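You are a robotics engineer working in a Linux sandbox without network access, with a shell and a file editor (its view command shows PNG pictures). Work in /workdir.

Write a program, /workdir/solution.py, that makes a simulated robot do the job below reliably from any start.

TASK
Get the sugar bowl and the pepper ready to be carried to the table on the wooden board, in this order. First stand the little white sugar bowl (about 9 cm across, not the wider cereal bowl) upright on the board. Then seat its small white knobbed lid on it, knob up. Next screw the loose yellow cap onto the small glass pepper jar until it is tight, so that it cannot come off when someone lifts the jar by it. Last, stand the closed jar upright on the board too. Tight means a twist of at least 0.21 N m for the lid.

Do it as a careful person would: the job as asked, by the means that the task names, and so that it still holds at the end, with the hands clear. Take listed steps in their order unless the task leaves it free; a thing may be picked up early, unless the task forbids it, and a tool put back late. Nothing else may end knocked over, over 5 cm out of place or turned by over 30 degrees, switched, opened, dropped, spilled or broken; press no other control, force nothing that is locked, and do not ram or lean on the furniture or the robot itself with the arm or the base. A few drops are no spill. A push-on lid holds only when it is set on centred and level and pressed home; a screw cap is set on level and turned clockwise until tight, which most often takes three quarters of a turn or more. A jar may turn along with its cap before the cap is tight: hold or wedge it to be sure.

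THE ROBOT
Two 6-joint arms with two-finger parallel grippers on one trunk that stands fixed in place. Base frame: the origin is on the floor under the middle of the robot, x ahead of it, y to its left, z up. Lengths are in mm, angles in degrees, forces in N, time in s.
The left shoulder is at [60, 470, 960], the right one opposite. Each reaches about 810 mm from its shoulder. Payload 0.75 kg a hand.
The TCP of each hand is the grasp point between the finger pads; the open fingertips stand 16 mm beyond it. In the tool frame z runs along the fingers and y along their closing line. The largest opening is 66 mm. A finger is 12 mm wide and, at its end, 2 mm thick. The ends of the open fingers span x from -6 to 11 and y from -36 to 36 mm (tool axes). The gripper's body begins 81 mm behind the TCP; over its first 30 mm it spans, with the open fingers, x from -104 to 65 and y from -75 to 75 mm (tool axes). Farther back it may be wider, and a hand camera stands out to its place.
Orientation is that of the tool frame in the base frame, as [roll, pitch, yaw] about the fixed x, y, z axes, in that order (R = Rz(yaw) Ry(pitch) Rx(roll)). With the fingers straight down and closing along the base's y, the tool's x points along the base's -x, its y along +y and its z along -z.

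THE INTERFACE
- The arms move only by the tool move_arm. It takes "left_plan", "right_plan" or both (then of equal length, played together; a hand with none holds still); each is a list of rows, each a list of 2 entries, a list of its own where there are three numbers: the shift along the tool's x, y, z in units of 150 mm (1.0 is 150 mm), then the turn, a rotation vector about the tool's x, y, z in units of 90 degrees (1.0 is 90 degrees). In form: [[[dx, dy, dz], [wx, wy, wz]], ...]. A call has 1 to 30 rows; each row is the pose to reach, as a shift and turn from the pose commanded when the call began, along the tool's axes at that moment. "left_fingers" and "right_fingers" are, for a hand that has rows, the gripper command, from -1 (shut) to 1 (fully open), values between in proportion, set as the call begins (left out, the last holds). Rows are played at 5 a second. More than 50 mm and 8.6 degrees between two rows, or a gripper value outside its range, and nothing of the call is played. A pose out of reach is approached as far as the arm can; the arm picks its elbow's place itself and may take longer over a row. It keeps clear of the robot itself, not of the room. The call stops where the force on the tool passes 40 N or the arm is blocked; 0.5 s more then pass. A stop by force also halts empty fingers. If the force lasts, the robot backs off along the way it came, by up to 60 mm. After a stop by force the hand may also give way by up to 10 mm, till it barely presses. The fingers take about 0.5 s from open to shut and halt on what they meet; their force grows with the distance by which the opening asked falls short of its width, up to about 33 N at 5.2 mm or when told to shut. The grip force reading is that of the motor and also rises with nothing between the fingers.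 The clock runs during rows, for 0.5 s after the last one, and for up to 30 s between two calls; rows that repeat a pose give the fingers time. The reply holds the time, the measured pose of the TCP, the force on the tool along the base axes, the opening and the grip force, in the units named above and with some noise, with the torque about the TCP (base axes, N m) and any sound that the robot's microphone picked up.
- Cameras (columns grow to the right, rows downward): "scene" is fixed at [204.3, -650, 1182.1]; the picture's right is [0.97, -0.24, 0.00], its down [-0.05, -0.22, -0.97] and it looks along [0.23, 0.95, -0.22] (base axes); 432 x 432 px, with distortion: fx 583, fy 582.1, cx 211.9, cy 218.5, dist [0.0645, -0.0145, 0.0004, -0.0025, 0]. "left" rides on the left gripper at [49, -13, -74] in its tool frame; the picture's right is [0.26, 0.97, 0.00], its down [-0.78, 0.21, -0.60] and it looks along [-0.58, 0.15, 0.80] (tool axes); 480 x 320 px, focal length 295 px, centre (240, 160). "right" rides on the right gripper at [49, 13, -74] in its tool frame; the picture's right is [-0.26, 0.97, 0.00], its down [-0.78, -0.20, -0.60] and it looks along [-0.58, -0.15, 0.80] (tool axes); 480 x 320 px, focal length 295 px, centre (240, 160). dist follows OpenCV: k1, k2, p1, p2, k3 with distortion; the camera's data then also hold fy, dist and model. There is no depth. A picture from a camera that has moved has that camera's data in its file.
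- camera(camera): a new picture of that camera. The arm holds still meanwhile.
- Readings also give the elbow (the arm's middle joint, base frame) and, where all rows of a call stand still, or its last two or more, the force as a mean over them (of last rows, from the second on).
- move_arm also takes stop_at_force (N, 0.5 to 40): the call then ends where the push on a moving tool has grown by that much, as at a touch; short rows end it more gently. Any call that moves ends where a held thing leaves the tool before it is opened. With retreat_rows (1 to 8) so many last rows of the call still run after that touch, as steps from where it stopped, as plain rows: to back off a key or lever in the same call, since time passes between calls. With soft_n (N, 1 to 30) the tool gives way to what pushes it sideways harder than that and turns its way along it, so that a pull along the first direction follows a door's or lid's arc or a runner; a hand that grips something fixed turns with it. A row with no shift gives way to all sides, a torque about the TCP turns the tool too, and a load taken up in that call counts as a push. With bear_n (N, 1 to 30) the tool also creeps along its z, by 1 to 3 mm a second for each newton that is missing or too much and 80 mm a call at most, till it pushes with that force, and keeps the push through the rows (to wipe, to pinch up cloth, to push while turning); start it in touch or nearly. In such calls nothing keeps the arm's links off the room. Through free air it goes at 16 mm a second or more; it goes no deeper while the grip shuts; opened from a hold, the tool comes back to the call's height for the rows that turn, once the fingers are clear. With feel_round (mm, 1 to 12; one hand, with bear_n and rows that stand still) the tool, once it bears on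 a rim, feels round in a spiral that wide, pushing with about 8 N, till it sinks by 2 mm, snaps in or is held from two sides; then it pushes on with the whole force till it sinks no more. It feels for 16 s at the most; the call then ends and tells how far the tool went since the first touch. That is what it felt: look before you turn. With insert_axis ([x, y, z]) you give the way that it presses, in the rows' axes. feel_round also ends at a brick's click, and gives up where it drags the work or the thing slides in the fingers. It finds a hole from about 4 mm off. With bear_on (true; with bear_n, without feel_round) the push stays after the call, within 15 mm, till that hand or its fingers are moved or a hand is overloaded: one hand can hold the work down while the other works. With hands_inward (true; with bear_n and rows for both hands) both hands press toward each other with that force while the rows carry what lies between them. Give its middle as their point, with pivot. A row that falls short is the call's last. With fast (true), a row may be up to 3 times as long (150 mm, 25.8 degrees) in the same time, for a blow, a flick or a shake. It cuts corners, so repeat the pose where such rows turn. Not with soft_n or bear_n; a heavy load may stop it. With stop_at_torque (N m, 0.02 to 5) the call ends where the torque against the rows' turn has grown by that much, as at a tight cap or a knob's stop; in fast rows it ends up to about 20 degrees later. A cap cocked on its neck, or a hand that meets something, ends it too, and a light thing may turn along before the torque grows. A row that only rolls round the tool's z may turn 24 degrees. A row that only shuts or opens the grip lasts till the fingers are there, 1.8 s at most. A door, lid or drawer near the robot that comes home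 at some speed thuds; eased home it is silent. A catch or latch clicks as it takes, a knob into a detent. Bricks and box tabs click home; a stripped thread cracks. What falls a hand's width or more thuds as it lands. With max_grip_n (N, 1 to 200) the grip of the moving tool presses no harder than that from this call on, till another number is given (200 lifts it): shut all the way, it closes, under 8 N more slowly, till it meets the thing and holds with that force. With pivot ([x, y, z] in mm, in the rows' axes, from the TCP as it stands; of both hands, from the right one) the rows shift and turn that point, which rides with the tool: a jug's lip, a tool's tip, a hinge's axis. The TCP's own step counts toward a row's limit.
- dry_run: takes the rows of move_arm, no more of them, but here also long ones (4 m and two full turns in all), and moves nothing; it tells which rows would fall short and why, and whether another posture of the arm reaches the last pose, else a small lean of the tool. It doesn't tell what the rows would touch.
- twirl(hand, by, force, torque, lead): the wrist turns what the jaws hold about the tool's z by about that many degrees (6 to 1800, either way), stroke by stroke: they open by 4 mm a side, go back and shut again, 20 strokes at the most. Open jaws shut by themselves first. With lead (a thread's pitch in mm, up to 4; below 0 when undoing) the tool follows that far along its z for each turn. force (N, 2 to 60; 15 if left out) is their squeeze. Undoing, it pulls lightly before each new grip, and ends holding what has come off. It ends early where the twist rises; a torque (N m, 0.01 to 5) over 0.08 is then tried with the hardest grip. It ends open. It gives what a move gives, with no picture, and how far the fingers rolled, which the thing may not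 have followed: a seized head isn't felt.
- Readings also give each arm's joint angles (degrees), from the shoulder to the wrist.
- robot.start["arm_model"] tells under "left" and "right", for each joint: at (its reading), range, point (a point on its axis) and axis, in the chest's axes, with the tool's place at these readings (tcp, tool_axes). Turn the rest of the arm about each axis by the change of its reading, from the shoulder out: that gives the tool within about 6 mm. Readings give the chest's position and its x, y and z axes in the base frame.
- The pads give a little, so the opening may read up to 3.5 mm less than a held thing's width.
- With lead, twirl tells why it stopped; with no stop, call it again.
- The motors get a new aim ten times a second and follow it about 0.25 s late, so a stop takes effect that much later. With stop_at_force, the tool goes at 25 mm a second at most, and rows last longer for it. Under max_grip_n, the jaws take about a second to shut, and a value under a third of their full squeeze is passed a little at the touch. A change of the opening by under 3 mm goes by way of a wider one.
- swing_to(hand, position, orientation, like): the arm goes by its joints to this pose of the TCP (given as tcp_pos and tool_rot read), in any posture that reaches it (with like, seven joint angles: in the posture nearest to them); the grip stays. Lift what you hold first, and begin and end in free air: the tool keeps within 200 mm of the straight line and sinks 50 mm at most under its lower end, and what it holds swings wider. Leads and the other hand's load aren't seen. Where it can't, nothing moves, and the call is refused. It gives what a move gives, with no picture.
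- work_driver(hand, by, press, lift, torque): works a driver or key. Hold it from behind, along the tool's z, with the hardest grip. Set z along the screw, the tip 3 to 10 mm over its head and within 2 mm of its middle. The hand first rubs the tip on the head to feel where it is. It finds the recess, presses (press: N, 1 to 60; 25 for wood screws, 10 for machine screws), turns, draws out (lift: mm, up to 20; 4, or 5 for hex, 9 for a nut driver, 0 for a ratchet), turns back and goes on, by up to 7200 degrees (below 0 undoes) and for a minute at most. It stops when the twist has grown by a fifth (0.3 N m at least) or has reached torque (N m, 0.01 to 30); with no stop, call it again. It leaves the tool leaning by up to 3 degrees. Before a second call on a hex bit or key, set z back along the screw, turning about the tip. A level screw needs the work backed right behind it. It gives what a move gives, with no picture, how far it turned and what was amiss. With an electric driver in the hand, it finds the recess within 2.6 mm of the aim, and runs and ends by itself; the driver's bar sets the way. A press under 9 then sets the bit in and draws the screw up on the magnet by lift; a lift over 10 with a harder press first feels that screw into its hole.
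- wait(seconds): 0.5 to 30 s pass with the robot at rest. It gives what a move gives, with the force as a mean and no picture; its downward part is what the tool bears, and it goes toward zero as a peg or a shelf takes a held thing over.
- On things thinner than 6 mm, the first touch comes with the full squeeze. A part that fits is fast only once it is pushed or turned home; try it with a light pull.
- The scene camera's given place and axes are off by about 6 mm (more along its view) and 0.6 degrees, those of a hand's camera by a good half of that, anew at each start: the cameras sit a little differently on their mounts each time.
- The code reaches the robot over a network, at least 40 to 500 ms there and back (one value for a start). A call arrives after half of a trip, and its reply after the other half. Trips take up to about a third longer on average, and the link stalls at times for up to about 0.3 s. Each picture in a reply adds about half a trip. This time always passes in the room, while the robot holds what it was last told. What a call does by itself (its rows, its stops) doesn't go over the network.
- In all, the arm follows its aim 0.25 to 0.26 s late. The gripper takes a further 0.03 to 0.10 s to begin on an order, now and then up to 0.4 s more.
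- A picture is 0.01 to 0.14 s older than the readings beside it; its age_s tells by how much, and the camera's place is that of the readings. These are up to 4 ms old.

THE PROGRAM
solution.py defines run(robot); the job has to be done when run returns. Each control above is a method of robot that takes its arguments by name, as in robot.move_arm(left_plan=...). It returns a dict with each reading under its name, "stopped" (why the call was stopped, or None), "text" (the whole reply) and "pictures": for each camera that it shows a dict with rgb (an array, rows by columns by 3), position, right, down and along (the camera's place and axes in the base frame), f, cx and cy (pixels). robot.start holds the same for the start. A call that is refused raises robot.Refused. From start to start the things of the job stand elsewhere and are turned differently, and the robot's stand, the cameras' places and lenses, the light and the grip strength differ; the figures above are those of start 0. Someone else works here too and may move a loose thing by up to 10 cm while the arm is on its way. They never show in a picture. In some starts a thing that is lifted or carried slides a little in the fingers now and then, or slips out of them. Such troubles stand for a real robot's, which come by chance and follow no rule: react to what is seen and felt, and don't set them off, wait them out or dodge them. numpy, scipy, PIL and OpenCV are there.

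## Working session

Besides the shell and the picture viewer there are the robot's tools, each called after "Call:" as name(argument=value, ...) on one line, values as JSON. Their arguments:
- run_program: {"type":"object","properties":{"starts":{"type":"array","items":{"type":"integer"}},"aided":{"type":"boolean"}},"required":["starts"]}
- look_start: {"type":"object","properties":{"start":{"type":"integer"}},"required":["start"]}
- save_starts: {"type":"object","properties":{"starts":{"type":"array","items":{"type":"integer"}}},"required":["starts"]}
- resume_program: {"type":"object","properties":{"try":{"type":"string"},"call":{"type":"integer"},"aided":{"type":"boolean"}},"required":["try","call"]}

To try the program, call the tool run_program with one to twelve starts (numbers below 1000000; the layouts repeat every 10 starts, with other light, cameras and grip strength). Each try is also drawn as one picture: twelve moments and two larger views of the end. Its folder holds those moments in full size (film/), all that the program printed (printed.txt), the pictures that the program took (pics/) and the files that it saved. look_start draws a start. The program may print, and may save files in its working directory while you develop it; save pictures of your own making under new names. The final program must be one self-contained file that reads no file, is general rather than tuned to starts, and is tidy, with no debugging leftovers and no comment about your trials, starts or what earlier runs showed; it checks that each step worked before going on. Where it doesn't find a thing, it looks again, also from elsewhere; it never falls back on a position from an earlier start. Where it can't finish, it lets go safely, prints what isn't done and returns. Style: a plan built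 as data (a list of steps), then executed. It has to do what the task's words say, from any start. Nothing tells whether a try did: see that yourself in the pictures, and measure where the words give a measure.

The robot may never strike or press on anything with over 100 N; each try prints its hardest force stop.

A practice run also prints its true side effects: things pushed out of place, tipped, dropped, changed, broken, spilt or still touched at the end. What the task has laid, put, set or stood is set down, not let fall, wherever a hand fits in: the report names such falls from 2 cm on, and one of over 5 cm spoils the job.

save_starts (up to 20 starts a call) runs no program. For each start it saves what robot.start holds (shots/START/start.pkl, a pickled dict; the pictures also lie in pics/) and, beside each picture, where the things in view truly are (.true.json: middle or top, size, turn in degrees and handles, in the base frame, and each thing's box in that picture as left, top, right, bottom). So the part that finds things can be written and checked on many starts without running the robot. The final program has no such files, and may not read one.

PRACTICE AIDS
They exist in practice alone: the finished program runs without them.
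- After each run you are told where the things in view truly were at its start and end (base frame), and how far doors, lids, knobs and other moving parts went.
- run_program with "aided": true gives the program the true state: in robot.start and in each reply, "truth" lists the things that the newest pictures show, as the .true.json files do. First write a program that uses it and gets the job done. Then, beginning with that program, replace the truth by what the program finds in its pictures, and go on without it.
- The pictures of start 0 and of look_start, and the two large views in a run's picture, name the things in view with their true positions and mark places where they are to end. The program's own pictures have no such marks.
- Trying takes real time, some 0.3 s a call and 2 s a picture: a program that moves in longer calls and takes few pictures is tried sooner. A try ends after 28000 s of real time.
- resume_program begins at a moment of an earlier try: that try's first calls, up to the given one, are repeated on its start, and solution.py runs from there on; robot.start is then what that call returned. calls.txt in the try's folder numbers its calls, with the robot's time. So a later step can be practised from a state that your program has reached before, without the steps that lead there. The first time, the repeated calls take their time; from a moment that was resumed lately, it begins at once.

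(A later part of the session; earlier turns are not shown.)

View /workdir/dev/a.png

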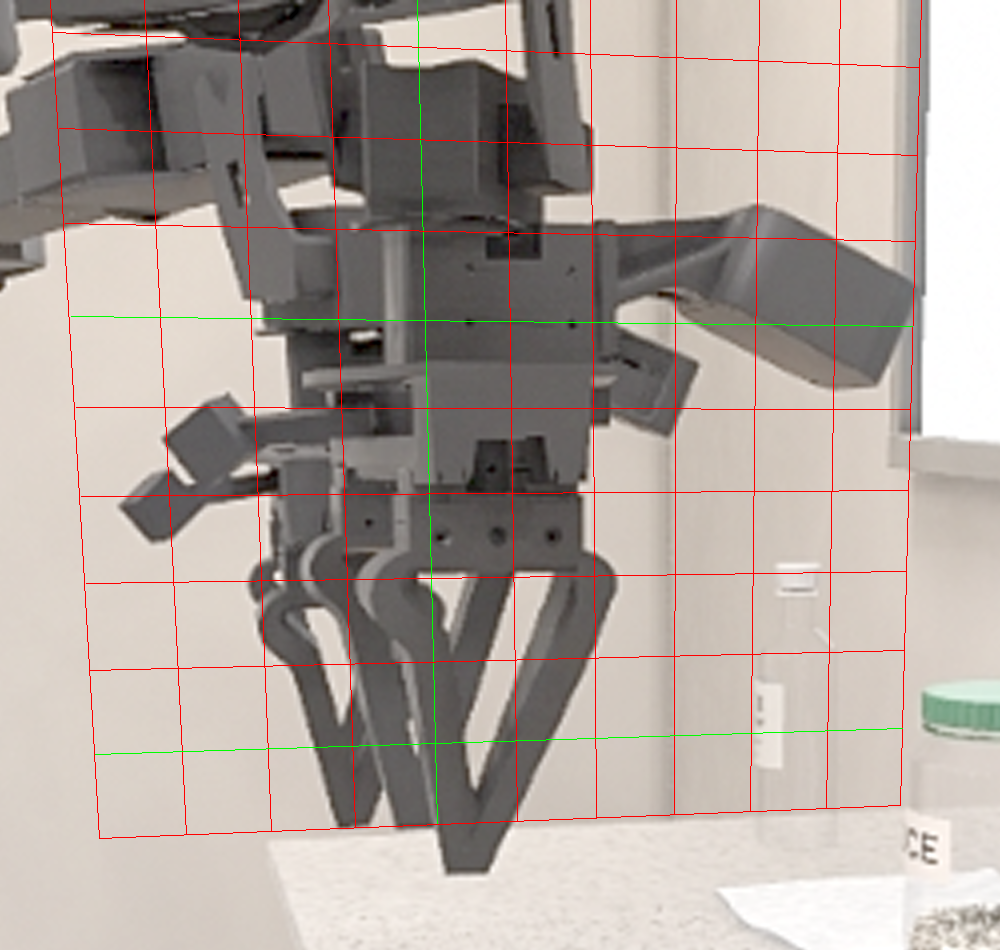

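```bash
cd /workdir; cat > dev/base.py <<'E'
import numpy as np, pickle, time, os
from scipy.spatial.transform import Rotation as Rot
np.set_printoptions(precision=2,suppress=True,linewidth=160)
LOG=[]
def rpy(a): return Rot.from_euler('xyz',a,degrees=True).as_matrix()
def rv(w): return Rot.from_rotvec(w,degrees=True).as_matrix()
def logr(R): return Rot.from_matrix(R).as_rotvec(degrees=True)
def tool(yaw,tilt,roll=0):
    return (Rot.from_euler('z',yaw,degrees=True)*Rot.from_euler('y',180-tilt,degrees=True)*Rot.from_euler('z',roll,degrees=True)).as_matrix()
ACT=[0,1,3,4,5,6]
class Kin:
    def __init__(s,start,h):
        m=start['arm_model'][h]; c=np.array(start['chest position'])
        s.q0=np.array(m['at'])[ACT]; s.pt=np.array(m['point'])[ACT]+c; a=np.array(m['axis'])[ACT]; s.ax=a/np.linalg.norm(a,axis=1)[:,None]
        s.p0=np.array(m['tcp'])+c; s.R0=Rot.from_matrix(np.array(m['tool_axes']).T).as_matrix(); s.rng=np.array(m['range'])[ACT]
        s.sh=s.pt[1]
    def fk(s,q):
        R=np.eye(3);t=np.zeros(3);A=[];P=[]
        Rs=rv(s.ax*(q-s.q0)[:,None])
        for j in range(6):
            A.append(R@s.ax[j]);P.append(R@s.pt[j]+t)
            t=R@(s.pt[j]-Rs[j]@s.pt[j])+t;R=R@Rs[j]
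        p=R@s.p0+t;A=np.array(A);P=np.array(P)
        J=np.vstack([np.cross(A,p-P).T*np.pi/180,A.T])
        s.A=A;s.P=P
        return p,R@s.R0,J
    def ik(s,p,R,q):
        q=np.array(q,float)
        for i in range(60):
            p1,R1,J=s.fk(q); e=np.r_[p-p1,logr(R@R1.T)]
            if np.abs(e).max()<1e-3: break
            d=np.linalg.solve(J.T@J+1e-3*np.eye(6),J.T@e); q+=d*min(1,15/np.abs(d).max())
        return q,np.abs(e).max()
class B:
    def __init__(s,robot):
        s.r=robot; s.last=robot.start; LOG.append(('start',{},dict(robot.start)))
        s.cmd={h:s.pose(h) for h in('left','right')}
        s.kin={h:Kin(robot.start,h) for h in s.cmd}
    def call(s,name,**k):
        o=getattr(s.r,name)(**k)
        LOG.append((name,k,dict(o,cmd=dict(s.cmd))))
        if 'left_tcp_pos' in o: s.last=o
        return o
    def pose(s,h): return np.array(s.last[h+'_tcp_pos']),rpy(s.last[h+'_tool_rot'])
    def head(s,h,p):
        d=np.array(p)-s.kin[h].sh; return np.degrees(np.arctan2(d[1],d[0]))
    def rows(s,h,p,R,step=30):
        p0,R0=s.cmd[h]
        d=R0.T@(np.array(p)-p0); w=logr(R0.T@R)
        n=int(min(28,max(1,np.ceil(np.linalg.norm(d)/step),np.ceil(np.linalg.norm(w)/7))))
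        rows=[[list(d*i/n/150),list(w*i/n/90)] for i in range(1,n+1)]
        return rows+rows[-1:]*2
    def go(s,h,p,R,**k):
        rows=s.rows(h,p,R); s.cmd[h]=(np.array(p,float),R)
        o=s.call('move_arm',**{h+'_plan':rows},**k)
        p1,R1=s.pose(h)
        print(h,'to',np.round(p),'err',np.round(p1-p,1),np.round(logr(R1@R.T),1),o['stopped'],o[h+'_joint angles'],o[h+'_wrist_force'],o['t'])
        return o
    def save(s): pickle.dump(LOG,open('log.pkl','wb'))
E
cat > solution.py <<'E'
import sys; sys.path.insert(0,'/workdir/dev')
from base import *
def run(robot):
    b=B(robot)
    try: main(b)
    finally: b.save()
def main(b):
    rng=np.random.default_rng(int(abs(b.last['left_tcp_pos'][0]*10)))
    def at(h,p,t=0,dy=0,roll=0,**k): return b.go(h,p,tool(b.head(h,p)+dy,t,roll),**k)
    at('left',[300,330,1100])
    def jig(h,n):
        for i in range(n):
            p,R=b.cmd[h]; b.go(h,p+rng.normal(0,6,3),rv(rng.normal(0,1,3))@R)
    for p,t,dy,r in [([300,-200,1120],0,0,0),([330,-100,1100],0,0,0),([400,-220,1080],-15,0,40),([400,-120,1040],0,0,-60),([380,-120,1030],0,0,70),([420,-80,1030],25,0,0),([400,-120,1030],45,0,0),([400,-120,1030],30,25,0),([400,-140,1030],20,-40,30),([380,-250,1000],0,0,130),([380,-150,1000],0,0,0),([340,-60,990],0,0,-30),([380,-180,1100],0,0,0)]:
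        at('right',p,t,dy,r); jig('right',2); b.call('camera',camera='right')
    for f in (0.5,0,-0.5,-1,1):
        b.call('move_arm',right_plan=[[[0,0,0],[0,0,0]]]*4,right_fingers=f); b.call('camera',camera='right')
    at('right',[280,-380,1100])
    for p,t,dy,r in [([300,250,1120],0,0,0),([300,120,1120],0,0,0),([330,50,1080],0,0,0),([350,20,1020],0,0,50),([350,20,1020],0,0,-70),([380,-40,1030],20,0,0),([440,-40,1030],45,0,0),([400,-60,1040],60,0,0),([380,0,1040],30,25,0),([380,0,1040],30,-30,-20),([360,-20,990],15,0,0),([380,120,1060],-15,0,0),([330,20,1060],0,0,0)]:
        at('left',p,t,dy,r); jig('left',2); b.call('camera',camera='left')
    for f in (0.5,0,-0.5,-1,1):
        b.call('move_arm',left_plan=[[[0,0,0],[0,0,0]]]*4,left_fingers=f); b.call('camera',camera='left')
    # two hands in the air
    c=np.array([340,-110,1030.])
    at('left',[360,0,1060],40); at('left',c,85,left_fingers=0.3)
    b.call('camera',camera='left')
    at('right',c+[-20,-140,60],0,right_fingers=0.2); b.call('camera',camera='right')
    for roll in (0,-45,-90,45,90):
        at('right',c+[-20,-140,60],0,0,roll)
        for dz in (65,50,35,20):
            p=c+[0,0,dz]; o=b.call('dry_run',right_plan=b.rows('right',p,b.cmd['right'][1])); print(roll,dz,o['text'])
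    at('right',c+[-20,-140,60],0); at('right',c+[0,0,70],0)
    b.call('camera',camera='right');b.call('camera',camera='left');b.call('camera',camera='scene')
E
```

```text
(no output)
```

Call:
run_program(starts=[0,1,6,7], aided=true)

```text
start 0: the program ran to its end; ended at 209 s after 161 calls; force stops 0; side effects: none; picture: runs/003_start0/film.png
truly, at the start (base frame, mm): sugar bowl middle [494.0, -21.0, 882.0], turned -104.0 degrees; chopping board top [422.0, 305.0, 872.0], turned 90.0 degrees; sugar bowl lid middle [349.0, -64.0, 868.0], turned -107.0 degrees; spice jar middle [457.0, -116.0, 900.0], turned -84.0 degrees; lid middle [430.0, -190.0, 859.0], turned 90.0 degrees; wooden board middle [422.0, 305.0, 861.0], turned 90.0 degrees; spoon middle [600.0, -130.0, 859.0], turned 94.0 degrees; cereal bowl middle [640.0, 90.0, 884.0], turned -90.0 degrees; top bench drawer middle [511.0, 129.0, 706.0], slid to 0.0 (shut 0.0, open 400.0); kitchen scale tare button middle [624.0, 255.0, 869.0], slid to -0.0 (shut 0.0, open 2.0)
truly, at the end (base frame, mm): sugar bowl middle [494.0, -21.0, 882.0], turned -104.0 degrees; chopping board top [422.0, 305.0, 872.0], turned 90.0 degrees; sugar bowl lid middle [349.0, -64.0, 868.0], turned -107.0 degrees; spice jar middle [457.0, -116.0, 900.0], turned -84.0 degrees; lid middle [430.0, -190.0, 859.0], turned 90.0 degrees; spoon middle [600.0, -130.0, 859.0], turned 94.0 degrees; cereal bowl middle [640.0, 90.0, 884.0], turned -90.0 degrees; top bench drawer middle [511.0, 129.0, 706.0], slid to 0.0 (shut 0.0, open 400.0)
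truly, parts that move: top bench drawer slides from 0 (shut) to 400 (open) mm: 0 at the start, 0 to 0 on the way, 0 at the end; kitchen scale tare button slides from 0 (shut) to 2 (open) mm: -0 at the start, -0 to -0 on the way, -0 at the end; rice cooker heat dial turns from 210 (shut) to 0 (open) degrees: 210 at the start, 210 to 210 on the way, 210 at the end; toaster cancel button slides from 0 (shut) to 2 (open) mm: -0 at the start, -0 to -0 on the way, -0 at the end; toaster browning dial turns from 0 (shut) to 250 (open) degrees: 100 at the start, 100 to 100 on the way, 100 at the end
378.  120. 1068.] err [-0.6  5.5 -3.5] [-0.9 -0.9 -0.1] None [47.5, 40.3, 0.0, 28.8, -0.4, 125.8, 0.1] [-18.5, 20.7, -14.1] 159.6
left to [ 330   20 1060] err [  0.6   3.  -16.3] [ 0.2 -0.3  0.3] None [59.0, 39.2, 0.0, 33.6, -0.5, 107.2, 0.0] [15.6, -25.6, 10.1] 161.9
left to [ 323.   23. 1055.] err [  1.5   2.7 -17.4] [ 0.6 -0.4  0.1] None [59.3, 38.6, 0.0, 36.0, -0.2, 107.0, -0.6] [16.3, -27.3, 9.1] 163.2
left to [ 325.   27. 1057.] err [ -0.9   1.2 -16.4] [ 0.4 -0.6 -0. ] None [59.0, 37.4, 0.0, 37.5, 0.5, 106.4, -2.0] [17.4, -30.7, 12.6] 164.5
left to [ 360    0 1060] err [ -1.9   2.2 -14.2] [ 0.3 -0.3 -0.2] None [57.6, 13.7, 0.0, 83.6, -0.3, 42.8, -0.3] [11.9, -17.9, 4.2] 177.7
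left to [ 340. -110. 1030.] err [-1.7  8.   0.4] [-0.4 -1.3 -0.2] None [63.9, 25.6, 0.0, 96.6, -0.9, -28.1, -0.3] [-6.4, 15.2, 2.3] 180.2
right to [ 320. -250. 1090.] err [-1.4 -5.1  1.7] [ 0.4  0.2 -0.3] None [39.4, -4.2, 0.0, 88.9, 0.5, 95.3, -0.5] [-8.9, -8.9, -7.0] 182.8
right to [ 320. -250. 1090.] err [-1.2 -4.7  2. ] [ 0.5  0.2 -0.3] None [39.4, -4.2, 0.0, 88.8, 0.5, 95.2, -0.5] [-8.0, -8.5, -5.9] 184.4
0 65 every row is in reach
0 50 every row is in reach
0 35 every row is in reach
0 20 every row is in reach
right to [ 320. -250. 1090.] err [-1.2 -2.1  1.6] [ 0.5 -0.  -0.3] None [39.9, -4.0, 0.0, 88.6, 0.4, 95.1, -45.0] [-3.4, -4.7, -3.2] 187.8
-45 65 every row is in reach
-45 50 every row is in reach
-45 35 every row is in reach
-45 20 every row is in reach
right to [ 320. -250. 1090.] err [-1.1 -1.9  1.9] [ 0.5  0.  -0.3] None [39.9, -4.0, 0.0, 88.5, 0.4, 95.1, -90.1] [-6.5, -4.7, -5.1] 191.2
-90 65 every row is in reach
-90 50 every row is in reach
-90 35 every row is in reach
-90 20 every row is in reach
right to [ 320. -250. 1090.] err [-0.9 -1.6  1.9] [ 0.5 -0.   0.1] None [39.9, -3.9, 0.0, 88.5, 0.4, 95.1, 44.6] [0.5, -0.7, 1.0] 197.2
45 65 every row is in reach
45 50 every row is in reach
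45 35 every row is in reach
45 20 every row is in reach
right to [ 320. -250. 1090.] err [-0.4 -1.3  1.7] [ 0.5 -0.1  0.2] None [39.9, -3.9, 0.0, 88.5, 0.4, 94.9, 89.5] [-5.0, -2.9, -3.9] 200.8
90 65 every row is in reach
90 50 every row is in reach
90 35 every row is in reach
90 20 every row is in reach
right to [ 320. -250. 1090.] err [-0.7 -1.4  1.7] [ 0.5  0.  -0.2] None [39.9, -3.9, 0.0, 88.5, 0.4, 95.1, -0.1] [-1.9, -0.9, -0.4] 205.4
right to [ 340. -110. 1100.] err [ 0.  -3.1  2.3] [ 0.4 -0.2 -0.4] None [51.8, 21.2, 0.0, 52.5, 0.1, 105.9, 0.1] [-13.3, -17.7, -14.1] 207.6

start 1: the program ran to its end; ended at 260 s after 161 calls; force stops 0; side effects: none; picture: runs/003_start1/film.png
truly, at the start (base frame, mm): sugar bowl middle [500.0, -50.0, 882.0], turned 90.0 degrees; chopping board top [435.0, 200.0, 872.0], turned 90.0 degrees; sugar bowl lid middle [348.0, -55.0, 868.0], turned -118.0 degrees; spice jar middle [435.0, -162.0, 900.0], turned -63.0 degrees; lid middle [430.0, -240.0, 859.0], turned 90.0 degrees; wooden board middle [435.0, 200.0, 861.0], turned 90.0 degrees; spoon middle [600.0, -180.0, 859.0], turned 94.0 degrees; cereal bowl middle [640.0, 40.0, 884.0], turned -90.0 degrees; kitchen scale tare button middle [624.0, 205.0, 869.0], slid to -0.0 (shut 0.0, open 2.0); top bench drawer middle [511.0, 79.0, 706.0], slid to 0.0 (shut 0.0, open 400.0); rice cooker heat dial middle [713.0, -180.0, 902.0], turned to 210.0 degrees (shut 210.0, open 0.0)
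truly, at the end (base frame, mm): sugar bowl middle [500.0, -50.0, 882.0], turned 90.0 degrees; sugar bowl lid middle [348.0, -55.0, 868.0], turned -118.0 degrees; spice jar middle [435.0, -162.0, 900.0], turned -63.0 degrees; lid middle [430.0, -240.0, 859.0], turned 90.0 degrees; spoon middle [600.0, -180.0, 859.0], turned 94.0 degrees; wooden board middle [435.0, 200.0, 861.0], turned 90.0 degrees; cereal bowl middle [640.0, 40.0, 884.0], turned -90.0 degrees; rice cooker heat dial middle [713.0, -180.0, 902.0], turned to 210.0 degrees (shut 210.0, open 0.0); top bench drawer middle [511.0, 79.0, 706.0], slid to 0.0 (shut 0.0, open 400.0)
truly, parts that move: kitchen scale tare button slides from 0 (shut) to 2 (open) mm: -0 at the start, -0 to -0 on the way, -0 at the end; top bench drawer slides from 0 (shut) to 400 (open) mm: 0 at the start, 0 to 0 on the way, 0 at the end; rice cooker heat dial turns from 210 (shut) to 0 (open) degrees: 210 at the start, 210 to 210 on the way, 210 at the end
.7
left to [ 369.  114. 1064.] err [-0.4  2.  -9. ] [-1.2 -0.1 -0.8] None [47.7, 37.5, 0.0, 35.7, 3.0, 120.5, 1.7] [6.7, -9.2, 4.3] 195.2
left to [ 330   20 1060] err [-2.3  5.9 -1.1] [-1.3 -0.2 -0.1] None [58.7, 37.7, 0.0, 33.3, 0.5, 107.8, -0.2] [-6.4, 12.4, -2.8] 198.2
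left to [ 329.   24. 1050.] err [ -1.2   2.3 -14. ] [-0.1  0.4 -0. ] None [58.7, 37.5, 0.0, 38.0, 0.3, 105.2, -0.7] [13.6, -22.4, 9.5] 199.7
left to [ 327.   28. 1055.] err [ -0.3   2.9 -20. ] [ 0.5  0.9 -0.7] None [59.1, 35.2, 0.0, 42.3, -1.1, 102.7, -0.7] [17.6, -29.0, 10.9] 201.3
left to [ 360    0 1060] err [ -1.6   1.9 -17.8] [ 0.5  0.8 -0.5] None [57.3, 14.2, 0.0, 83.3, 1.0, 43.3, -1.0] [10.5, -18.6, 2.3] 219.2
left to [ 340. -110. 1030.] err [-2.   6.9 -0.6] [-0.7  0.2 -0.3] None [64.0, 25.6, 0.0, 96.5, -1.0, -27.7, 1.3] [-5.5, 14.8, 3.5] 222.2
right to [ 320. -250. 1090.] err [-1.8 -2.6  1.5] [ 0.4  0.2 -0.2] None [39.9, -4.0, 0.0, 88.7, 0.4, 95.2, -0.1] [-9.6, -8.6, -8.1] 225.3
right to [ 320. -250. 1090.] err [-1.6 -2.2  1.9] [ 0.4  0.1 -0.2] None [39.9, -4.0, 0.0, 88.6, 0.4, 95.2, -0.1] [-7.8, -7.2, -6.1] 227.7
0 65 every row is in reach
0 50 every row is in reach
0 35 every row is in reach
0 20 every row is in reach
right to [ 320. -250. 1090.] err [-1.  -1.8  2. ] [ 0.3 -0.  -0.4] None [40.0, -3.9, 0.0, 88.4, 0.2, 95.2, -44.9] [-3.9, -4.4, -4.1] 232.4
-45 65 every row is in reach
-45 50 every row is in reach
-45 35 every row is in reach
-45 20 every row is in reach
right to [ 320. -250. 1090.] err [-0.8 -0.8  1.8] [ 0.4 -0.2 -0.3] None [40.1, -3.8, 0.0, 88.4, 0.2, 95.0, -89.9] [-2.9, -0.5, 0.3] 237.2
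-90 65 every row is in reach
-90 50 every row is in reach
-90 35 every row is in reach
-90 20 every row is in reach
right to [ 320. -250. 1090.] err [-1.3 -0.9  1.6] [ 0.3 -0.1  0.2] None [40.1, -3.8, 0.0, 88.4, 0.2, 95.2, 44.8] [-5.6, -6.3, -5.6] 244.6
45 65 every row is in reach
45 50 every row is in reach
45 35 every row is in reach
45 20 every row is in reach
right to [ 320. -250. 1090.] err [-0.5 -0.4  1.7] [ 0.3 -0.2  0.3] None [40.1, -3.7, 0.0, 88.3, 0.2, 95.0, 89.6] [2.5, 1.9, 5.2] 249.3
90 65 every row is in reach
90 50 every row is in reach
90 35 every row is in reach
90 20 every row is in reach
right to [ 320. -250. 1090.] err [-0.6 -0.2  1.4] [ 0.4 -0.2 -0.1] None [40.1, -3.7, 0.0, 88.4, 0.2, 95.0, 0.1] [-0.9, -2.3, -1.3] 255.2
right to [ 340. -110. 1100.] err [-0.7 -3.7  1.9] [-0.  -0.  -0.2] None [51.9, 21.3, 0.0, 52.4, 0.0, 106.2, -0.1] [-12.3, -16.7, -10.4] 257.6

start 6: the program ran to its end; ended at 178 s after 161 calls; force stops 1, the hardest at 40 N; side effects: none; picture: runs/003_start6/film.png
truly, at the start (base frame, mm): sugar bowl middle [550.0, 50.0, 882.0], turned 90.0 degrees; chopping board top [485.0, 300.0, 872.0], turned 90.0 degrees; sugar bowl lid middle [435.0, 24.0, 868.0], turned 179.0 degrees; spice jar middle [389.0, -119.0, 900.0], turned 72.0 degrees; lid middle [480.0, -140.0, 859.0], turned 90.0 degrees; wooden board middle [485.0, 300.0, 861.0], turned 90.0 degrees; spoon middle [650.0, -80.0, 859.0], turned 94.0 degrees; cereal bowl middle [690.0, 140.0, 884.0], turned -90.0 degrees; kitchen scale tare button middle [674.0, 305.0, 869.0], slid to -0.0 (shut 0.0, open 2.0); top bench drawer middle [561.0, 179.0, 706.0], slid to 0.0 (shut 0.0, open 400.0)
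truly, at the end (base frame, mm): sugar bowl middle [550.0, 50.0, 882.0], turned 90.0 degrees; chopping board top [485.0, 300.0, 872.0], turned 90.0 degrees; sugar bowl lid middle [435.0, 24.0, 868.0], turned 179.0 degrees; spice jar middle [389.0, -119.0, 900.0], turned 72.0 degrees; lid middle [480.0, -140.0, 859.0], turned 90.0 degrees; spoon middle [650.0, -80.0, 859.0], turned 94.0 degrees; rice cooker heat dial middle [763.0, -80.0, 902.0], turned to 210.0 degrees (shut 210.0, open 0.0); cereal bowl middle [690.0, 140.0, 884.0], turned -90.0 degrees; wooden board middle [485.0, 300.0, 861.0], turned 90.0 degrees; mug middle [700.0, -300.0, 897.0], turned 150.0 degrees
truly, parts that move: kitchen scale tare button slides from 0 (shut) to 2 (open) mm: -0 at the start, -0 to -0 on the way, -0 at the end; top bench drawer slides from 0 (shut) to 400 (open) mm: 0 at the start, 0 to 0 on the way, 0 at the end; rice cooker heat dial turns from 210 (shut) to 0 (open) degrees: 210 at the start, 210 to 210 on the way, 210 at the end; toaster cancel button slides from 0 (shut) to 2 (open) mm: -0 at the start, -0 to -0 on the way, -0 at the end; toaster browning dial turns from 0 (shut) to 250 (open) degrees: 100 at the start, 100 to 100 on the way, 100 at the end
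eft to [ 376.  113. 1056.] err [-35.9   4.3 -12.9] [ 3.9  4.2 13. ] None [48.7, 36.2, 0.0, 41.8, 7.6, 122.2, 15.8] [-11.9, 14.3, -10.5] 139.1
left to [ 330   20 1060] err [-13.    7.4  -8.1] [ 3.9  5.2 13.7] None [58.6, 49.2, 0.0, 13.1, 3.7, 123.4, 15.2] [-3.7, 7.2, -1.5] 140.6
left to [ 336.   10. 1059.] err [-18.3  17.3  -7.3] [ 4.4  4.9 12.9] None [58.7, 49.3, 0.0, 12.8, 3.4, 123.4, 15.1] [-2.6, 5.1, 1.2] 141.3
left to [ 335.    8. 1058.] err [-16.1  14.8 -27.6] [ 6.2  6.1 13.1] None [59.1, 45.9, 0.0, 24.1, 2.1, 116.4, 15.0] [18.1, -29.6, 9.1] 142.5
left to [ 360    0 1060] err [-15.3  21.  -28.1] [ 6.2  5.8 13.1] None [60.6, 14.4, 0.0, 82.1, -10.0, 53.4, 20.3] [11.0, -19.7, 4.5] 153.2
left to [ 340. -110. 1030.] err [  3.9  24.3 -17.2] [ 4.2  5.1 12.6] None [67.9, 24.3, 0.0, 97.2, -140.3, 25.1, 148.4] [-0.9, 3.2, 5.4] 155.6
right to [ 320. -250. 1090.] err [-2.3 -5.4  0.1] [ 0.4  0.5 -0.2] None [39.5, -4.3, 0.0, 89.3, 0.6, 95.1, -0.6] [-7.5, -8.1, -5.0] 157.7
right to [ 320. -250. 1090.] err [-2.2 -5.2  0.2] [ 0.5  0.4 -0.2] None [39.5, -4.3, 0.0, 89.2, 0.6, 95.1, -0.6] [-7.0, -7.1, -4.4] 158.9
0 65 every row is in reach
0 50 every row is in reach
0 35 every row is in reach
0 20 every row is in reach
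right to [ 320. -250. 1090.] err [-1.3 -3.   1. ] [0.4 0.2 0.1] None [39.8, -4.0, 0.0, 88.8, 0.4, 95.1, -45.5] [-9.2, -7.4, -7.8] 161.5
-45 65 every row is in reach
-45 50 every row is in reach
-45 35 every row is in reach
-45 20 every row is in reach
right to [ 320. -250. 1090.] err [-1.3 -2.5  1.2] [ 0.6  0.2 -0.2] None [39.7, -3.9, 0.0, 88.7, 0.5, 95.1, -90.3] [-5.5, -3.6, -3.5] 164.2
-90 65 every row is in reach
-90 50 every row is in reach
-90 35 every row is in reach
-90 20 every row is in reach
right to [ 320. -250. 1090.] err [-0.4 -1.6  0.1] [0.4 0.3 0.4] None [39.8, -3.7, 0.0, 88.5, 0.5, 95.1, 44.1] [1.9, 0.6, 2.5] 169.3
45 65 every row is in reach
45 50 every row is in reach
45 35 every row is in reach
45 20 every row is in reach
right to [ 320. -250. 1090.] err [-0.2 -1.5  0. ] [0.4 0.2 0.2] None [39.8, -3.7, 0.0, 88.5, 0.5, 95.0, 89.4] [-5.5, -4.3, -6.3] 171.9
90 65 every row is in reach
90 50 every row is in reach
90 35 every row is in reach
90 20 every row is in reach
right to [ 320. -250. 1090.] err [-0.6 -1.7  0.1] [ 0.5  0.4 -0. ] None [39.7, -3.6, 0.0, 88.5, 0.6, 95.2, -0.5] [-8.0, -4.9, -6.8] 175.7
right to [ 340. -110. 1100.] err [ 0.6 -3.6  1.3] [ 0.8  0.1 -0.2] None [51.5, 21.0, 0.0, 53.1, 0.7, 105.4, -0.3] [-9.4, -13.4, -9.6] 177.8

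start 7: the program ran to its end; ended at 204 s after 161 calls; force stops 0; side effects: none; picture: runs/003_start7/film.png
truly, at the start (base frame, mm): sugar bowl middle [482.0, 58.0, 882.0], turned 5.0 degrees; chopping board top [435.0, 300.0, 872.0], turned 90.0 degrees; sugar bowl lid middle [351.0, 49.0, 868.0], turned 14.0 degrees; spice jar middle [462.0, -73.0, 900.0], turned 21.0 degrees; lid middle [430.0, -140.0, 859.0], turned 90.0 degrees; wooden board middle [435.0, 300.0, 861.0], turned 90.0 degrees; spoon middle [600.0, -80.0, 859.0], turned 94.0 degrees; cereal bowl middle [640.0, 140.0, 884.0], turned -90.0 degrees; kitchen scale tare button middle [624.0, 305.0, 869.0], slid to -0.0 (shut 0.0, open 2.0); top bench drawer middle [511.0, 179.0, 706.0], slid to 0.0 (shut 0.0, open 400.0)
truly, at the end (base frame, mm): sugar bowl middle [482.0, 58.0, 882.0], turned 5.0 degrees; chopping board top [435.0, 300.0, 872.0], turned 90.0 degrees; sugar bowl lid middle [351.0, 49.0, 868.0], turned 14.0 degrees; spice jar middle [462.0, -73.0, 900.0], turned 21.0 degrees; lid middle [430.0, -140.0, 859.0], turned 90.0 degrees; spoon middle [600.0, -80.0, 859.0], turned 94.0 degrees; rice cooker heat dial middle [713.0, -80.0, 902.0], turned to 210.0 degrees (shut 210.0, open 0.0); mug middle [650.0, -300.0, 897.0], turned 150.0 degrees; cereal bowl middle [640.0, 140.0, 884.0], turned -90.0 degrees
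truly, parts that move: kitchen scale tare button slides from 0 (shut) to 2 (open) mm: -0 at the start, -0 to -0 on the way, -0 at the end; top bench drawer slides from 0 (shut) to 400 (open) mm: 0 at the start, 0 to 0 on the way, 0 at the end; rice cooker heat dial turns from 210 (shut) to 0 (open) degrees: 210 at the start, 210 to 210 on the way, 210 at the end; toaster cancel button slides from 0 (shut) to 2 (open) mm: -0 at the start, -0 to -0 on the way, -0 at the end; toaster browning dial turns from 0 (shut) to 250 (open) degrees: 100 at the start, 100 to 100 on the way, 100 at the end
eft to [ 371.  120. 1048.] err [  0.6  -8.4 -17.3] [ 0.3  0.4 -0.3] None [47.8, 36.8, 0.0, 41.6, 2.9, 115.1, -1.7] [22.9, -26.0, 10.2] 156.6
left to [ 330   20 1060] err [-2.1 -0.5  0.7] [-0.7 -0.5 -0.4] None [59.3, 42.0, 0.0, 24.9, -0.1, 112.3, -0.2] [-13.1, 23.4, -10.2] 158.7
left to [ 340.   32. 1066.] err [ -2.4  -5.9 -15.8] [ 0.2  0.  -0.4] None [58.5, 42.1, 0.0, 27.0, -1.6, 111.4, -2.5] [16.7, -26.5, 11.3] 160.0
left to [ 340.   29. 1067.] err [-2.9 -2.4  0. ] [-1.1 -1.1 -0. ] None [58.5, 45.1, 0.0, 17.7, -1.4, 116.9, -3.0] [-1.2, 0.6, 2.2] 161.3
left to [ 360    0 1060] err [ -1.4  -6.5 -17.1] [ 0.7 -0.  -0.6] None [58.0, 15.5, 0.0, 81.4, -0.4, 43.8, -0.1] [10.5, -19.0, 3.9] 174.1
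left to [ 340. -110. 1030.] err [-1.9  0.1 -0.5] [-0.2 -0.9 -0.2] None [64.4, 26.7, 0.0, 94.7, 0.3, -26.9, -1.1] [-8.4, 15.4, 2.0] 176.6
right to [ 320. -250. 1090.] err [-3.5 -2.   3. ] [ 0.7  0.2 -0.5] None [40.0, -4.3, 0.0, 88.7, 0.6, 95.3, 0.2] [-9.2, -8.2, -7.4] 179.0
right to [ 320. -250. 1090.] err [-3.2 -1.8  3.3] [ 0.7  0.1 -0.5] None [40.0, -4.2, 0.0, 88.6, 0.6, 95.3, 0.2] [-7.9, -6.9, -5.5] 180.6
0 65 every row is in reach
0 50 every row is in reach
0 35 every row is in reach
0 20 every row is in reach
right to [ 320. -250. 1090.] err [-1.9 -1.3  3.1] [ 0.7 -0.3 -0.2] None [40.1, -4.2, 0.0, 88.5, 0.3, 95.0, -45.0] [-2.0, -0.1, -0.1] 184.0
-45 65 every row is in reach
-45 50 every row is in reach
-45 35 every row is in reach
-45 20 every row is in reach
right to [ 320. -250. 1090.] err [-1.1 -1.1  2.5] [ 0.8 -0.2 -0.2] None [39.9, -4.1, 0.0, 88.5, 0.4, 94.8, -90.1] [0.3, 1.7, 4.7] 187.3
-90 65 every row is in reach
-90 50 every row is in reach
-90 35 every row is in reach
-90 20 every row is in reach
right to [ 320. -250. 1090.] err [-0.8 -1.5  2. ] [ 0.7 -0.3  0.5] None [39.9, -4.0, 0.0, 88.6, 0.4, 94.9, 44.1] [-5.1, -1.9, -3.8] 193.2
45 65 every row is in reach
45 50 every row is in reach
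45 35 every row is in reach
45 20 every row is in reach
right to [ 320. -250. 1090.] err [-0.8 -1.5  2.1] [ 0.7 -0.2  0.1] None [39.9, -4.0, 0.0, 88.5, 0.5, 94.9, 89.5] [-3.4, -3.0, -4.3] 196.6
90 65 every row is in reach
90 50 every row is in reach
90 35 every row is in reach
90 20 every row is in reach
right to [ 320. -250. 1090.] err [-0.1 -1.1  1.9] [ 0.8 -0.2 -0.1] None [39.8, -4.0, 0.0, 88.6, 0.5, 94.8, -0.3] [1.6, 2.0, 3.9] 201.0
right to [ 340. -110. 1100.] err [ 0.  -3.4  3.4] [ 0.6 -0.2 -0.2] None [51.8, 21.1, 0.0, 52.6, 0.2, 105.8, -0.2] [-12.3, -16.9, -13.6] 203.1
```

```bash
cd /workdir; grep -v "None\|every row" runs/003_start6/printed.txt | cut -c1-250; grep -B1 "force" runs/003_start6/printed.txt | head -1 | cut -c1-250; cat > dev/ex2.py <<'E'
import sys; sys.path.insert(0,'/workdir/dev')
from base import *
import cv2
for s in (0,1,6,7):
    L=pickle.load(open(f'runs/003_start{s}/log.pkl','rb'))
    for h in('left','right'):
        k=Kin(L[0][2],h); D=[];T=[];E=[];Q=[]
        for n,a,o in L[1:]:
            if n!='move_arm' or h+'_plan' not in a: continue
            if o['stopped']: print(o['text']); break
            q=np.array(o[h+'_joint angles'])[ACT]
            p,R,J=k.fk(q); E.append(np.r_[p-o[h+'_tcp_pos'],logr(R@rpy(o[h+'_tool_rot']).T)])
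            qc,e=k.ik(*o['cmd'][h],q); qr,e=k.ik(np.array(o[h+'_tcp_pos']),rpy(o[h+'_tool_rot']),q)
            tau=J[:3].T@o[h+'_wrist_force']*180/np.pi/1000+J[3:].T@o[h+'_ft_torque']
            D.append(qc-qr);T.append(tau);Q.append(q)
        D=np.array(D);T=np.array(T);E=np.array(E)
        print(s,h,'fk err mean',E.mean(0),'sd',E.std(0))
        out=[]
        for j in range(6):
            c=np.polyfit(T[:,j],D[:,j],1); out.append((c[0],c[1],np.std(np.polyval(c,T[:,j])-D[:,j]),*np.percentile(D[:,j],[10,90])))
        print(np.array(out).T)
    if s==0:
        ims=[p['rgb'] for n,k,o in L if n=='camera' for c,p in o['pictures'].items()][-5:]
        ims[-1]=cv2.resize(ims[-1][:288],(480,320)); ims.append(ims[0]*0)
        cv2.imwrite('dev/a.png',np.vstack([np.hstack(ims[i:i+3]) for i in range(0,len(ims),3)])[...,::-1])
E
python3 dev/ex2.py
```

```text
left to [ 380  -40 1030] err [ -3.7   9.2 -19.4] [ 3.6  4.2 13. ] stopped in row 11 (left hand): the force on the tool passed its limit at 40 N (the readings are from after the stop); the commanded pose is now the measured one [58.5, 43.8, 0.0, 33.0,
left to [ 354.   15. 1031.] err [0.5 0.3 1.6] [-0.1 -0.2 -0. ] None [57.2, 46.0, 0.0, 23.3, -0.4, 109.7, 69.8] [1.3, -1.4, 4.2] 108.1
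0 left fk err mean [-0.03  0.28  0.13 -0.01  0.01 -0.01] sd [0.27 0.2  0.32 0.05 0.04 0.05]
[[-0.12  0.13  0.06 -0.05 -0.13 -0.66]
 [ 0.09  0.59 -2.34  0.05  1.32  0.07]
 [ 0.19  2.4   4.95  0.37  2.95  0.25]
 [-0.19 -1.75 -9.94 -0.36 -0.55 -0.26]
 [ 0.31  3.63  0.65  0.62  6.26  0.35]]
0 right fk err mean [-0.05  0.33  0.14 -0.   -0.    0.  ] sd [0.26 0.2  0.34 0.05 0.05 0.05]
[[-0.16  0.2  -0.09 -0.01  0.04 -0.96]
 [ 0.2  -0.14 -0.06 -0.31  0.07  0.23]
 [ 0.21  0.76  0.28  0.2   0.31  0.26]
 [-0.05 -1.31 -0.78 -0.54 -0.33 -0.14]
 [ 0.36  0.86  0.45 -0.1   0.53  0.53]]
1 left fk err mean [ 0.    0.16  0.15 -0.   -0.    0.01] sd [0.3  0.22 0.33 0.05 0.05 0.05]
[[-0.03  0.11  0.03  0.5  -0.06 -0.41]
 [ 0.23  1.18 -3.49 -0.59  2.32  0.58]
 [ 0.16  1.96  3.76  0.81  2.26  0.85]
 [-0.02 -0.92 -8.   -1.41 -0.44 -0.23]
 [ 0.4   3.12  0.63 -0.03  5.06  1.7 ]]
1 right fk err mean [-0.13  0.15  0.13  0.01 -0.01  0.01] sd [0.23 0.22 0.3  0.05 0.05 0.06]
[[-0.11  0.32 -0.06 -0.38  0.02 -0.69]
 [ 0.05 -0.42 -0.11 -0.14  0.03  0.05]
 [ 0.15  0.76  0.28  0.19  0.24  0.21]
 [-0.16 -1.42 -0.68 -0.4  -0.3  -0.22]
 [ 0.22  0.65  0.3   0.04  0.37  0.31]]
t: 111.1
left_tcp_pos: [376.3, -30.8, 1010.6]
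left_tool_rot: [-178.9, 14.6, 135.4]
left_wrist_force: [1.1, 0.2, 0.3]
left_ft_torque: [-0.01, 0.13, -0.07]
left_width: 65.7
left_grip_force: 0.2
left_joint angles: [58.5, 43.8, 0.0, 33.0, -2.3, 88.9, 13.5]
left_elbow: [191.1, 259.4, 1135.6]
right_tcp_pos: [280.1, -381.7, 1099.2]
right_tool_rot: [179.4, 0.0, -157.7]
right_wrist_force: [1.0, -0.6, 0.8]
right_ft_torque: [0.1, 0.01, 0.07]
right_width: 66.0
right_grip_force: 0.0
right_joint angles: [21.3, -22.6, 0.0, 105.1, 0.6, 97.5, -1.0]
right_elbow: [5.9, -492.9, 1261.6]
left joints allow a turn about the tool's z of: [180.0, -160.0]
chest position: [0.0, -0.1, 960.1]
chest axes: [[1.0, 0.0, 0.0], [0.0, 1.0, 0.0], [0.0, 0.0, 1.0]]
stops so far: 1, the hardest at 40 N
stopped in row 11 (left hand): the force on the tool passed its limit at 40 N (the readings are from after the stop); the commanded pose is now the measured one
6 left fk err mean [ 0.02 -0.12  0.09  0.01  0.01 -0.  ] sd [0.18 0.19 0.26 0.04 0.06 0.04]
[[-0.25  0.33 -0.08 -0.26  0.04 -2.43]
 [ 0.01 -0.36  0.16  0.04 -0.03 -0.02]
 [ 0.17  0.72  0.36  0.23  0.28  0.18]
 [-0.18 -2.18 -0.63 -0.25 -0.4  -0.28]
 [ 0.24  0.75  0.73  0.36  0.34  0.29]]
6 right fk err mean [-0.03 -0.11  0.12  0.   -0.01  0.  ] sd [0.21 0.22 0.3  0.05 0.04 0.05]
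[[-0.19  0.37 -0.08 -0.21  0.04 -1.41]
 [ 0.22 -0.33 -0.33 -0.4   0.12  0.23]
 [ 0.23  0.78  0.28  0.26  0.29  0.35]
 [-0.05 -1.14 -0.93 -0.73 -0.3  -0.2 ]
 [ 0.51  0.98  0.17 -0.06  0.49  0.68]]
7 left fk err mean [ 0.08 -0.08  0.17 -0.   -0.02  0.  ] sd [0.27 0.23 0.36 0.05 0.04 0.05]
[[-0.19  0.17 -0.06  0.04 -0.   -1.35]
 [-0.19 -0.61  0.19  0.16  0.05 -0.05]
 [ 0.22  1.47  2.46  0.27  1.46  0.28]
 [-0.53 -2.38 -1.7  -0.22 -0.95 -0.44]
 [ 0.15  1.17  1.56  0.45  1.75  0.27]]
7 right fk err mean [ 0.04 -0.03  0.04 -0.    0.01  0.02] sd [0.27 0.24 0.29 0.05 0.04 0.06]
[[-0.16  0.14 -0.08  0.01  0.03 -3.29]
 [ 0.32  0.14 -0.35 -0.39  0.2   0.31]
 [ 0.22  0.82  0.32  0.22  0.26  0.32]
 [ 0.06 -1.06 -0.83 -0.69 -0.14 -0.14]
 [ 0.63  1.02  0.2  -0.09  0.49  0.79]]
```

View /workdir/dev/a.png

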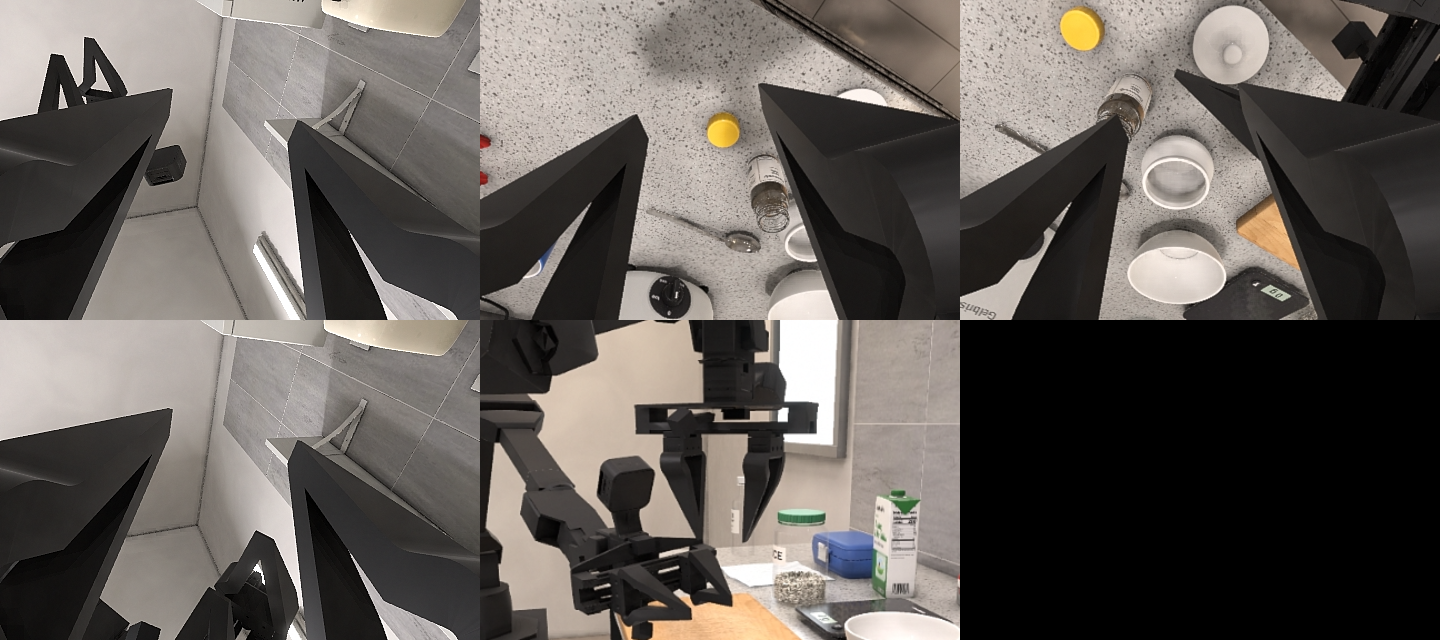

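```bash
cd /workdir; cat > dev/ex3.py <<'E'
import sys; sys.path.insert(0,'/workdir/dev')
from base import *
np.set_printoptions(formatter={'float':lambda x:f'{x:6.2f}'})
L=pickle.load(open(f'runs/003_start0/log.pkl','rb'))
h='right'
k=Kin(L[0][2],h); qp=k.q0;i=0
for n,a,o in L[1:]:
    if n!='move_arm' or h+'_plan' not in a: continue
    q=np.array(o[h+'_joint angles'])[ACT]
    p,R,J=k.fk(q)
    qc,e=k.ik(*o['cmd'][h],q)
    tau=J[:3].T@o[h+'_wrist_force']*180/np.pi/1000+J[3:].T@o[h+'_ft_torque']
    print(np.clip(q-qp,-9,9),qc-q,tau); qp=q;i+=1
    if i>26: break
E
python3 dev/ex3.py
```

```text
[ -9.00  -9.00   9.00   0.06  -0.31  -9.00] [ -0.07  -0.90   0.41  -0.10   0.23  -0.25] [ -0.07  -0.51  -4.90   0.10  -3.61   0.04]
[ -2.50  -2.20   3.10   1.00  -0.30  -4.30] [ -0.12  -1.00   0.38  -0.21  -0.30  -0.09] [  0.45  -0.14  -4.34   0.22  -2.72   0.06]
[  0.00  -0.10  -2.40  -1.00   2.00  -0.30] [  0.12   0.89  -0.54  -0.32   0.29  -0.02] [  0.20   1.19   4.81   0.21   2.39   0.03]
[  7.80   9.00  -9.00   0.00   3.20   4.30] [  0.15   0.61  -0.18  -0.10   0.12   0.05] [ -0.49   2.73   6.10  -0.13   4.03  -0.06]
[  1.00   0.10   4.30  -0.50  -3.90  -0.40] [  0.13  -1.27   1.00  -0.32  -0.64  -0.09] [ -0.05  -1.75  -5.33   0.08  -3.68   0.03]
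[  0.10   1.40  -3.90  -2.10   2.10  -1.40] [  0.19   0.45   0.01  -0.37   0.01  -0.08] [ -0.19   2.67   6.30   0.16   4.30   0.04]
[ -9.00   1.20   1.00   3.00   9.00   9.00] [ -0.02   0.34  -0.19  -0.47   0.08   0.46] [  0.12   2.03   5.53   0.05   3.40  -0.06]
[  0.10   0.00   0.10   0.20   0.20   0.20] [  0.38  -0.49   0.94  -0.25  -0.09   0.38] [  0.01  -1.59  -3.26  -0.08  -2.19   0.01]
[  0.00   0.50  -0.90   0.10   1.50   0.80] [  0.16   0.40  -0.13  -0.47   0.04   0.30] [  0.27   2.01   5.52   0.14   3.39  -0.07]
[  9.00   1.70   2.90  -0.80  -9.00  -9.00] [  0.11   0.40   0.47  -0.04  -0.55  -0.35] [ -0.54  -0.72   0.96  -0.34   1.64   0.06]
[ -1.10   0.10   3.00   0.30  -1.20  -1.60] [ -0.07   0.07   0.59  -0.24  -0.30  -0.04] [  0.16  -2.74  -3.32   0.00  -1.20   0.07]
[ -0.10   0.00   0.20  -0.60   1.00   0.40] [  0.19   0.11   0.22  -0.34   0.16   0.40] [  0.31   0.68   1.74  -0.01   0.92  -0.00]
[  2.80  -2.00   4.80   0.60  -4.40   9.00] [  0.23  -1.43   0.40  -0.26  -0.16   0.35] [  0.01  -0.74  -5.12  -0.13  -4.02  -0.07]
[  1.10   0.00  -0.50   0.90  -0.90   0.20] [  0.39   0.29  -0.16  -0.20  -0.31   0.10] [ -0.53   1.48   3.69  -0.39   2.77   0.04]
[ -2.00   0.10   0.20   2.10  -1.00  -0.80] [ -0.06   0.45   0.88  -0.19  -0.59  -0.09] [ -0.02  -2.42  -2.01  -0.05  -0.14   0.01]
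[  0.80  -6.30   9.00  -2.90  -9.00  -9.00] [  0.06  -1.37   0.20  -0.40  -0.29   0.15] [  0.19  -0.86  -5.96  -0.05  -3.97  -0.04]
[  0.80  -0.70   0.70  -0.90   0.10   1.00] [  0.31  -1.45   0.52  -0.53  -0.05   0.25] [ -0.68  -0.41  -5.60  -0.14  -4.42   0.04]
[  0.00   0.10  -3.70  -1.80   3.70  -0.60] [ -0.08   0.77  -0.73  -0.35   0.43  -0.20] [ -0.23   2.22   6.06   0.21   3.64   0.10]
[ -2.00  -9.00   9.00   2.40  -9.00  -0.20] [ -0.20  -1.22   0.53  -0.09  -0.66  -0.06] [ -0.04   0.27  -4.44  -0.09  -2.22  -0.06]
[  0.90  -2.90   1.80  -2.60  -0.10   3.80] [  0.34  -1.06   0.34  -1.08  -0.29   0.75] [ -0.96   0.84  -3.67  -0.14  -2.06   0.08]
[  0.40  -1.70   2.00  -3.40   0.10   0.50] [  0.21  -1.01   0.46  -0.48   0.01   0.28] [ -0.78   0.37  -4.17  -0.12  -2.52   0.10]
[ -7.50   9.00  -9.00   9.00   9.00  -9.00] [ -0.06   0.84  -0.89  -0.39   0.62   0.10] [  1.27   0.95   4.92  -0.31   2.79  -0.03]
[ -0.90   0.40   0.00   0.30   0.40  -2.20] [ -0.10   0.75   0.05  -0.08   0.16  -0.21] [  0.45  -1.74  -1.14   0.27  -0.07   0.01]
[ -0.40   0.00   1.20   0.50   0.20  -1.60] [ -0.10  -0.92   0.28  -0.15   0.19   0.14] [ -0.25  -0.64  -4.38   0.38  -3.00  -0.04]
[  9.00   4.20  -9.00  -9.00   9.00   9.00] [  0.16   0.55  -0.27  -0.42  -0.09   0.16] [ -1.55   1.83   5.65   0.15   3.18  -0.01]
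[ -0.10   0.30   0.00  -0.10   0.30   0.50] [ -0.23   0.78  -0.24  -0.12   0.31   0.07] [  0.48  -0.79   0.90   0.29   0.79  -0.04]
[ -1.30   0.70  -2.60   2.10   2.30  -0.90] [ -0.17   0.99  -1.08  -0.08   0.59   0.04] [  0.06   2.08   5.75   0.55   3.16   0.02]
```

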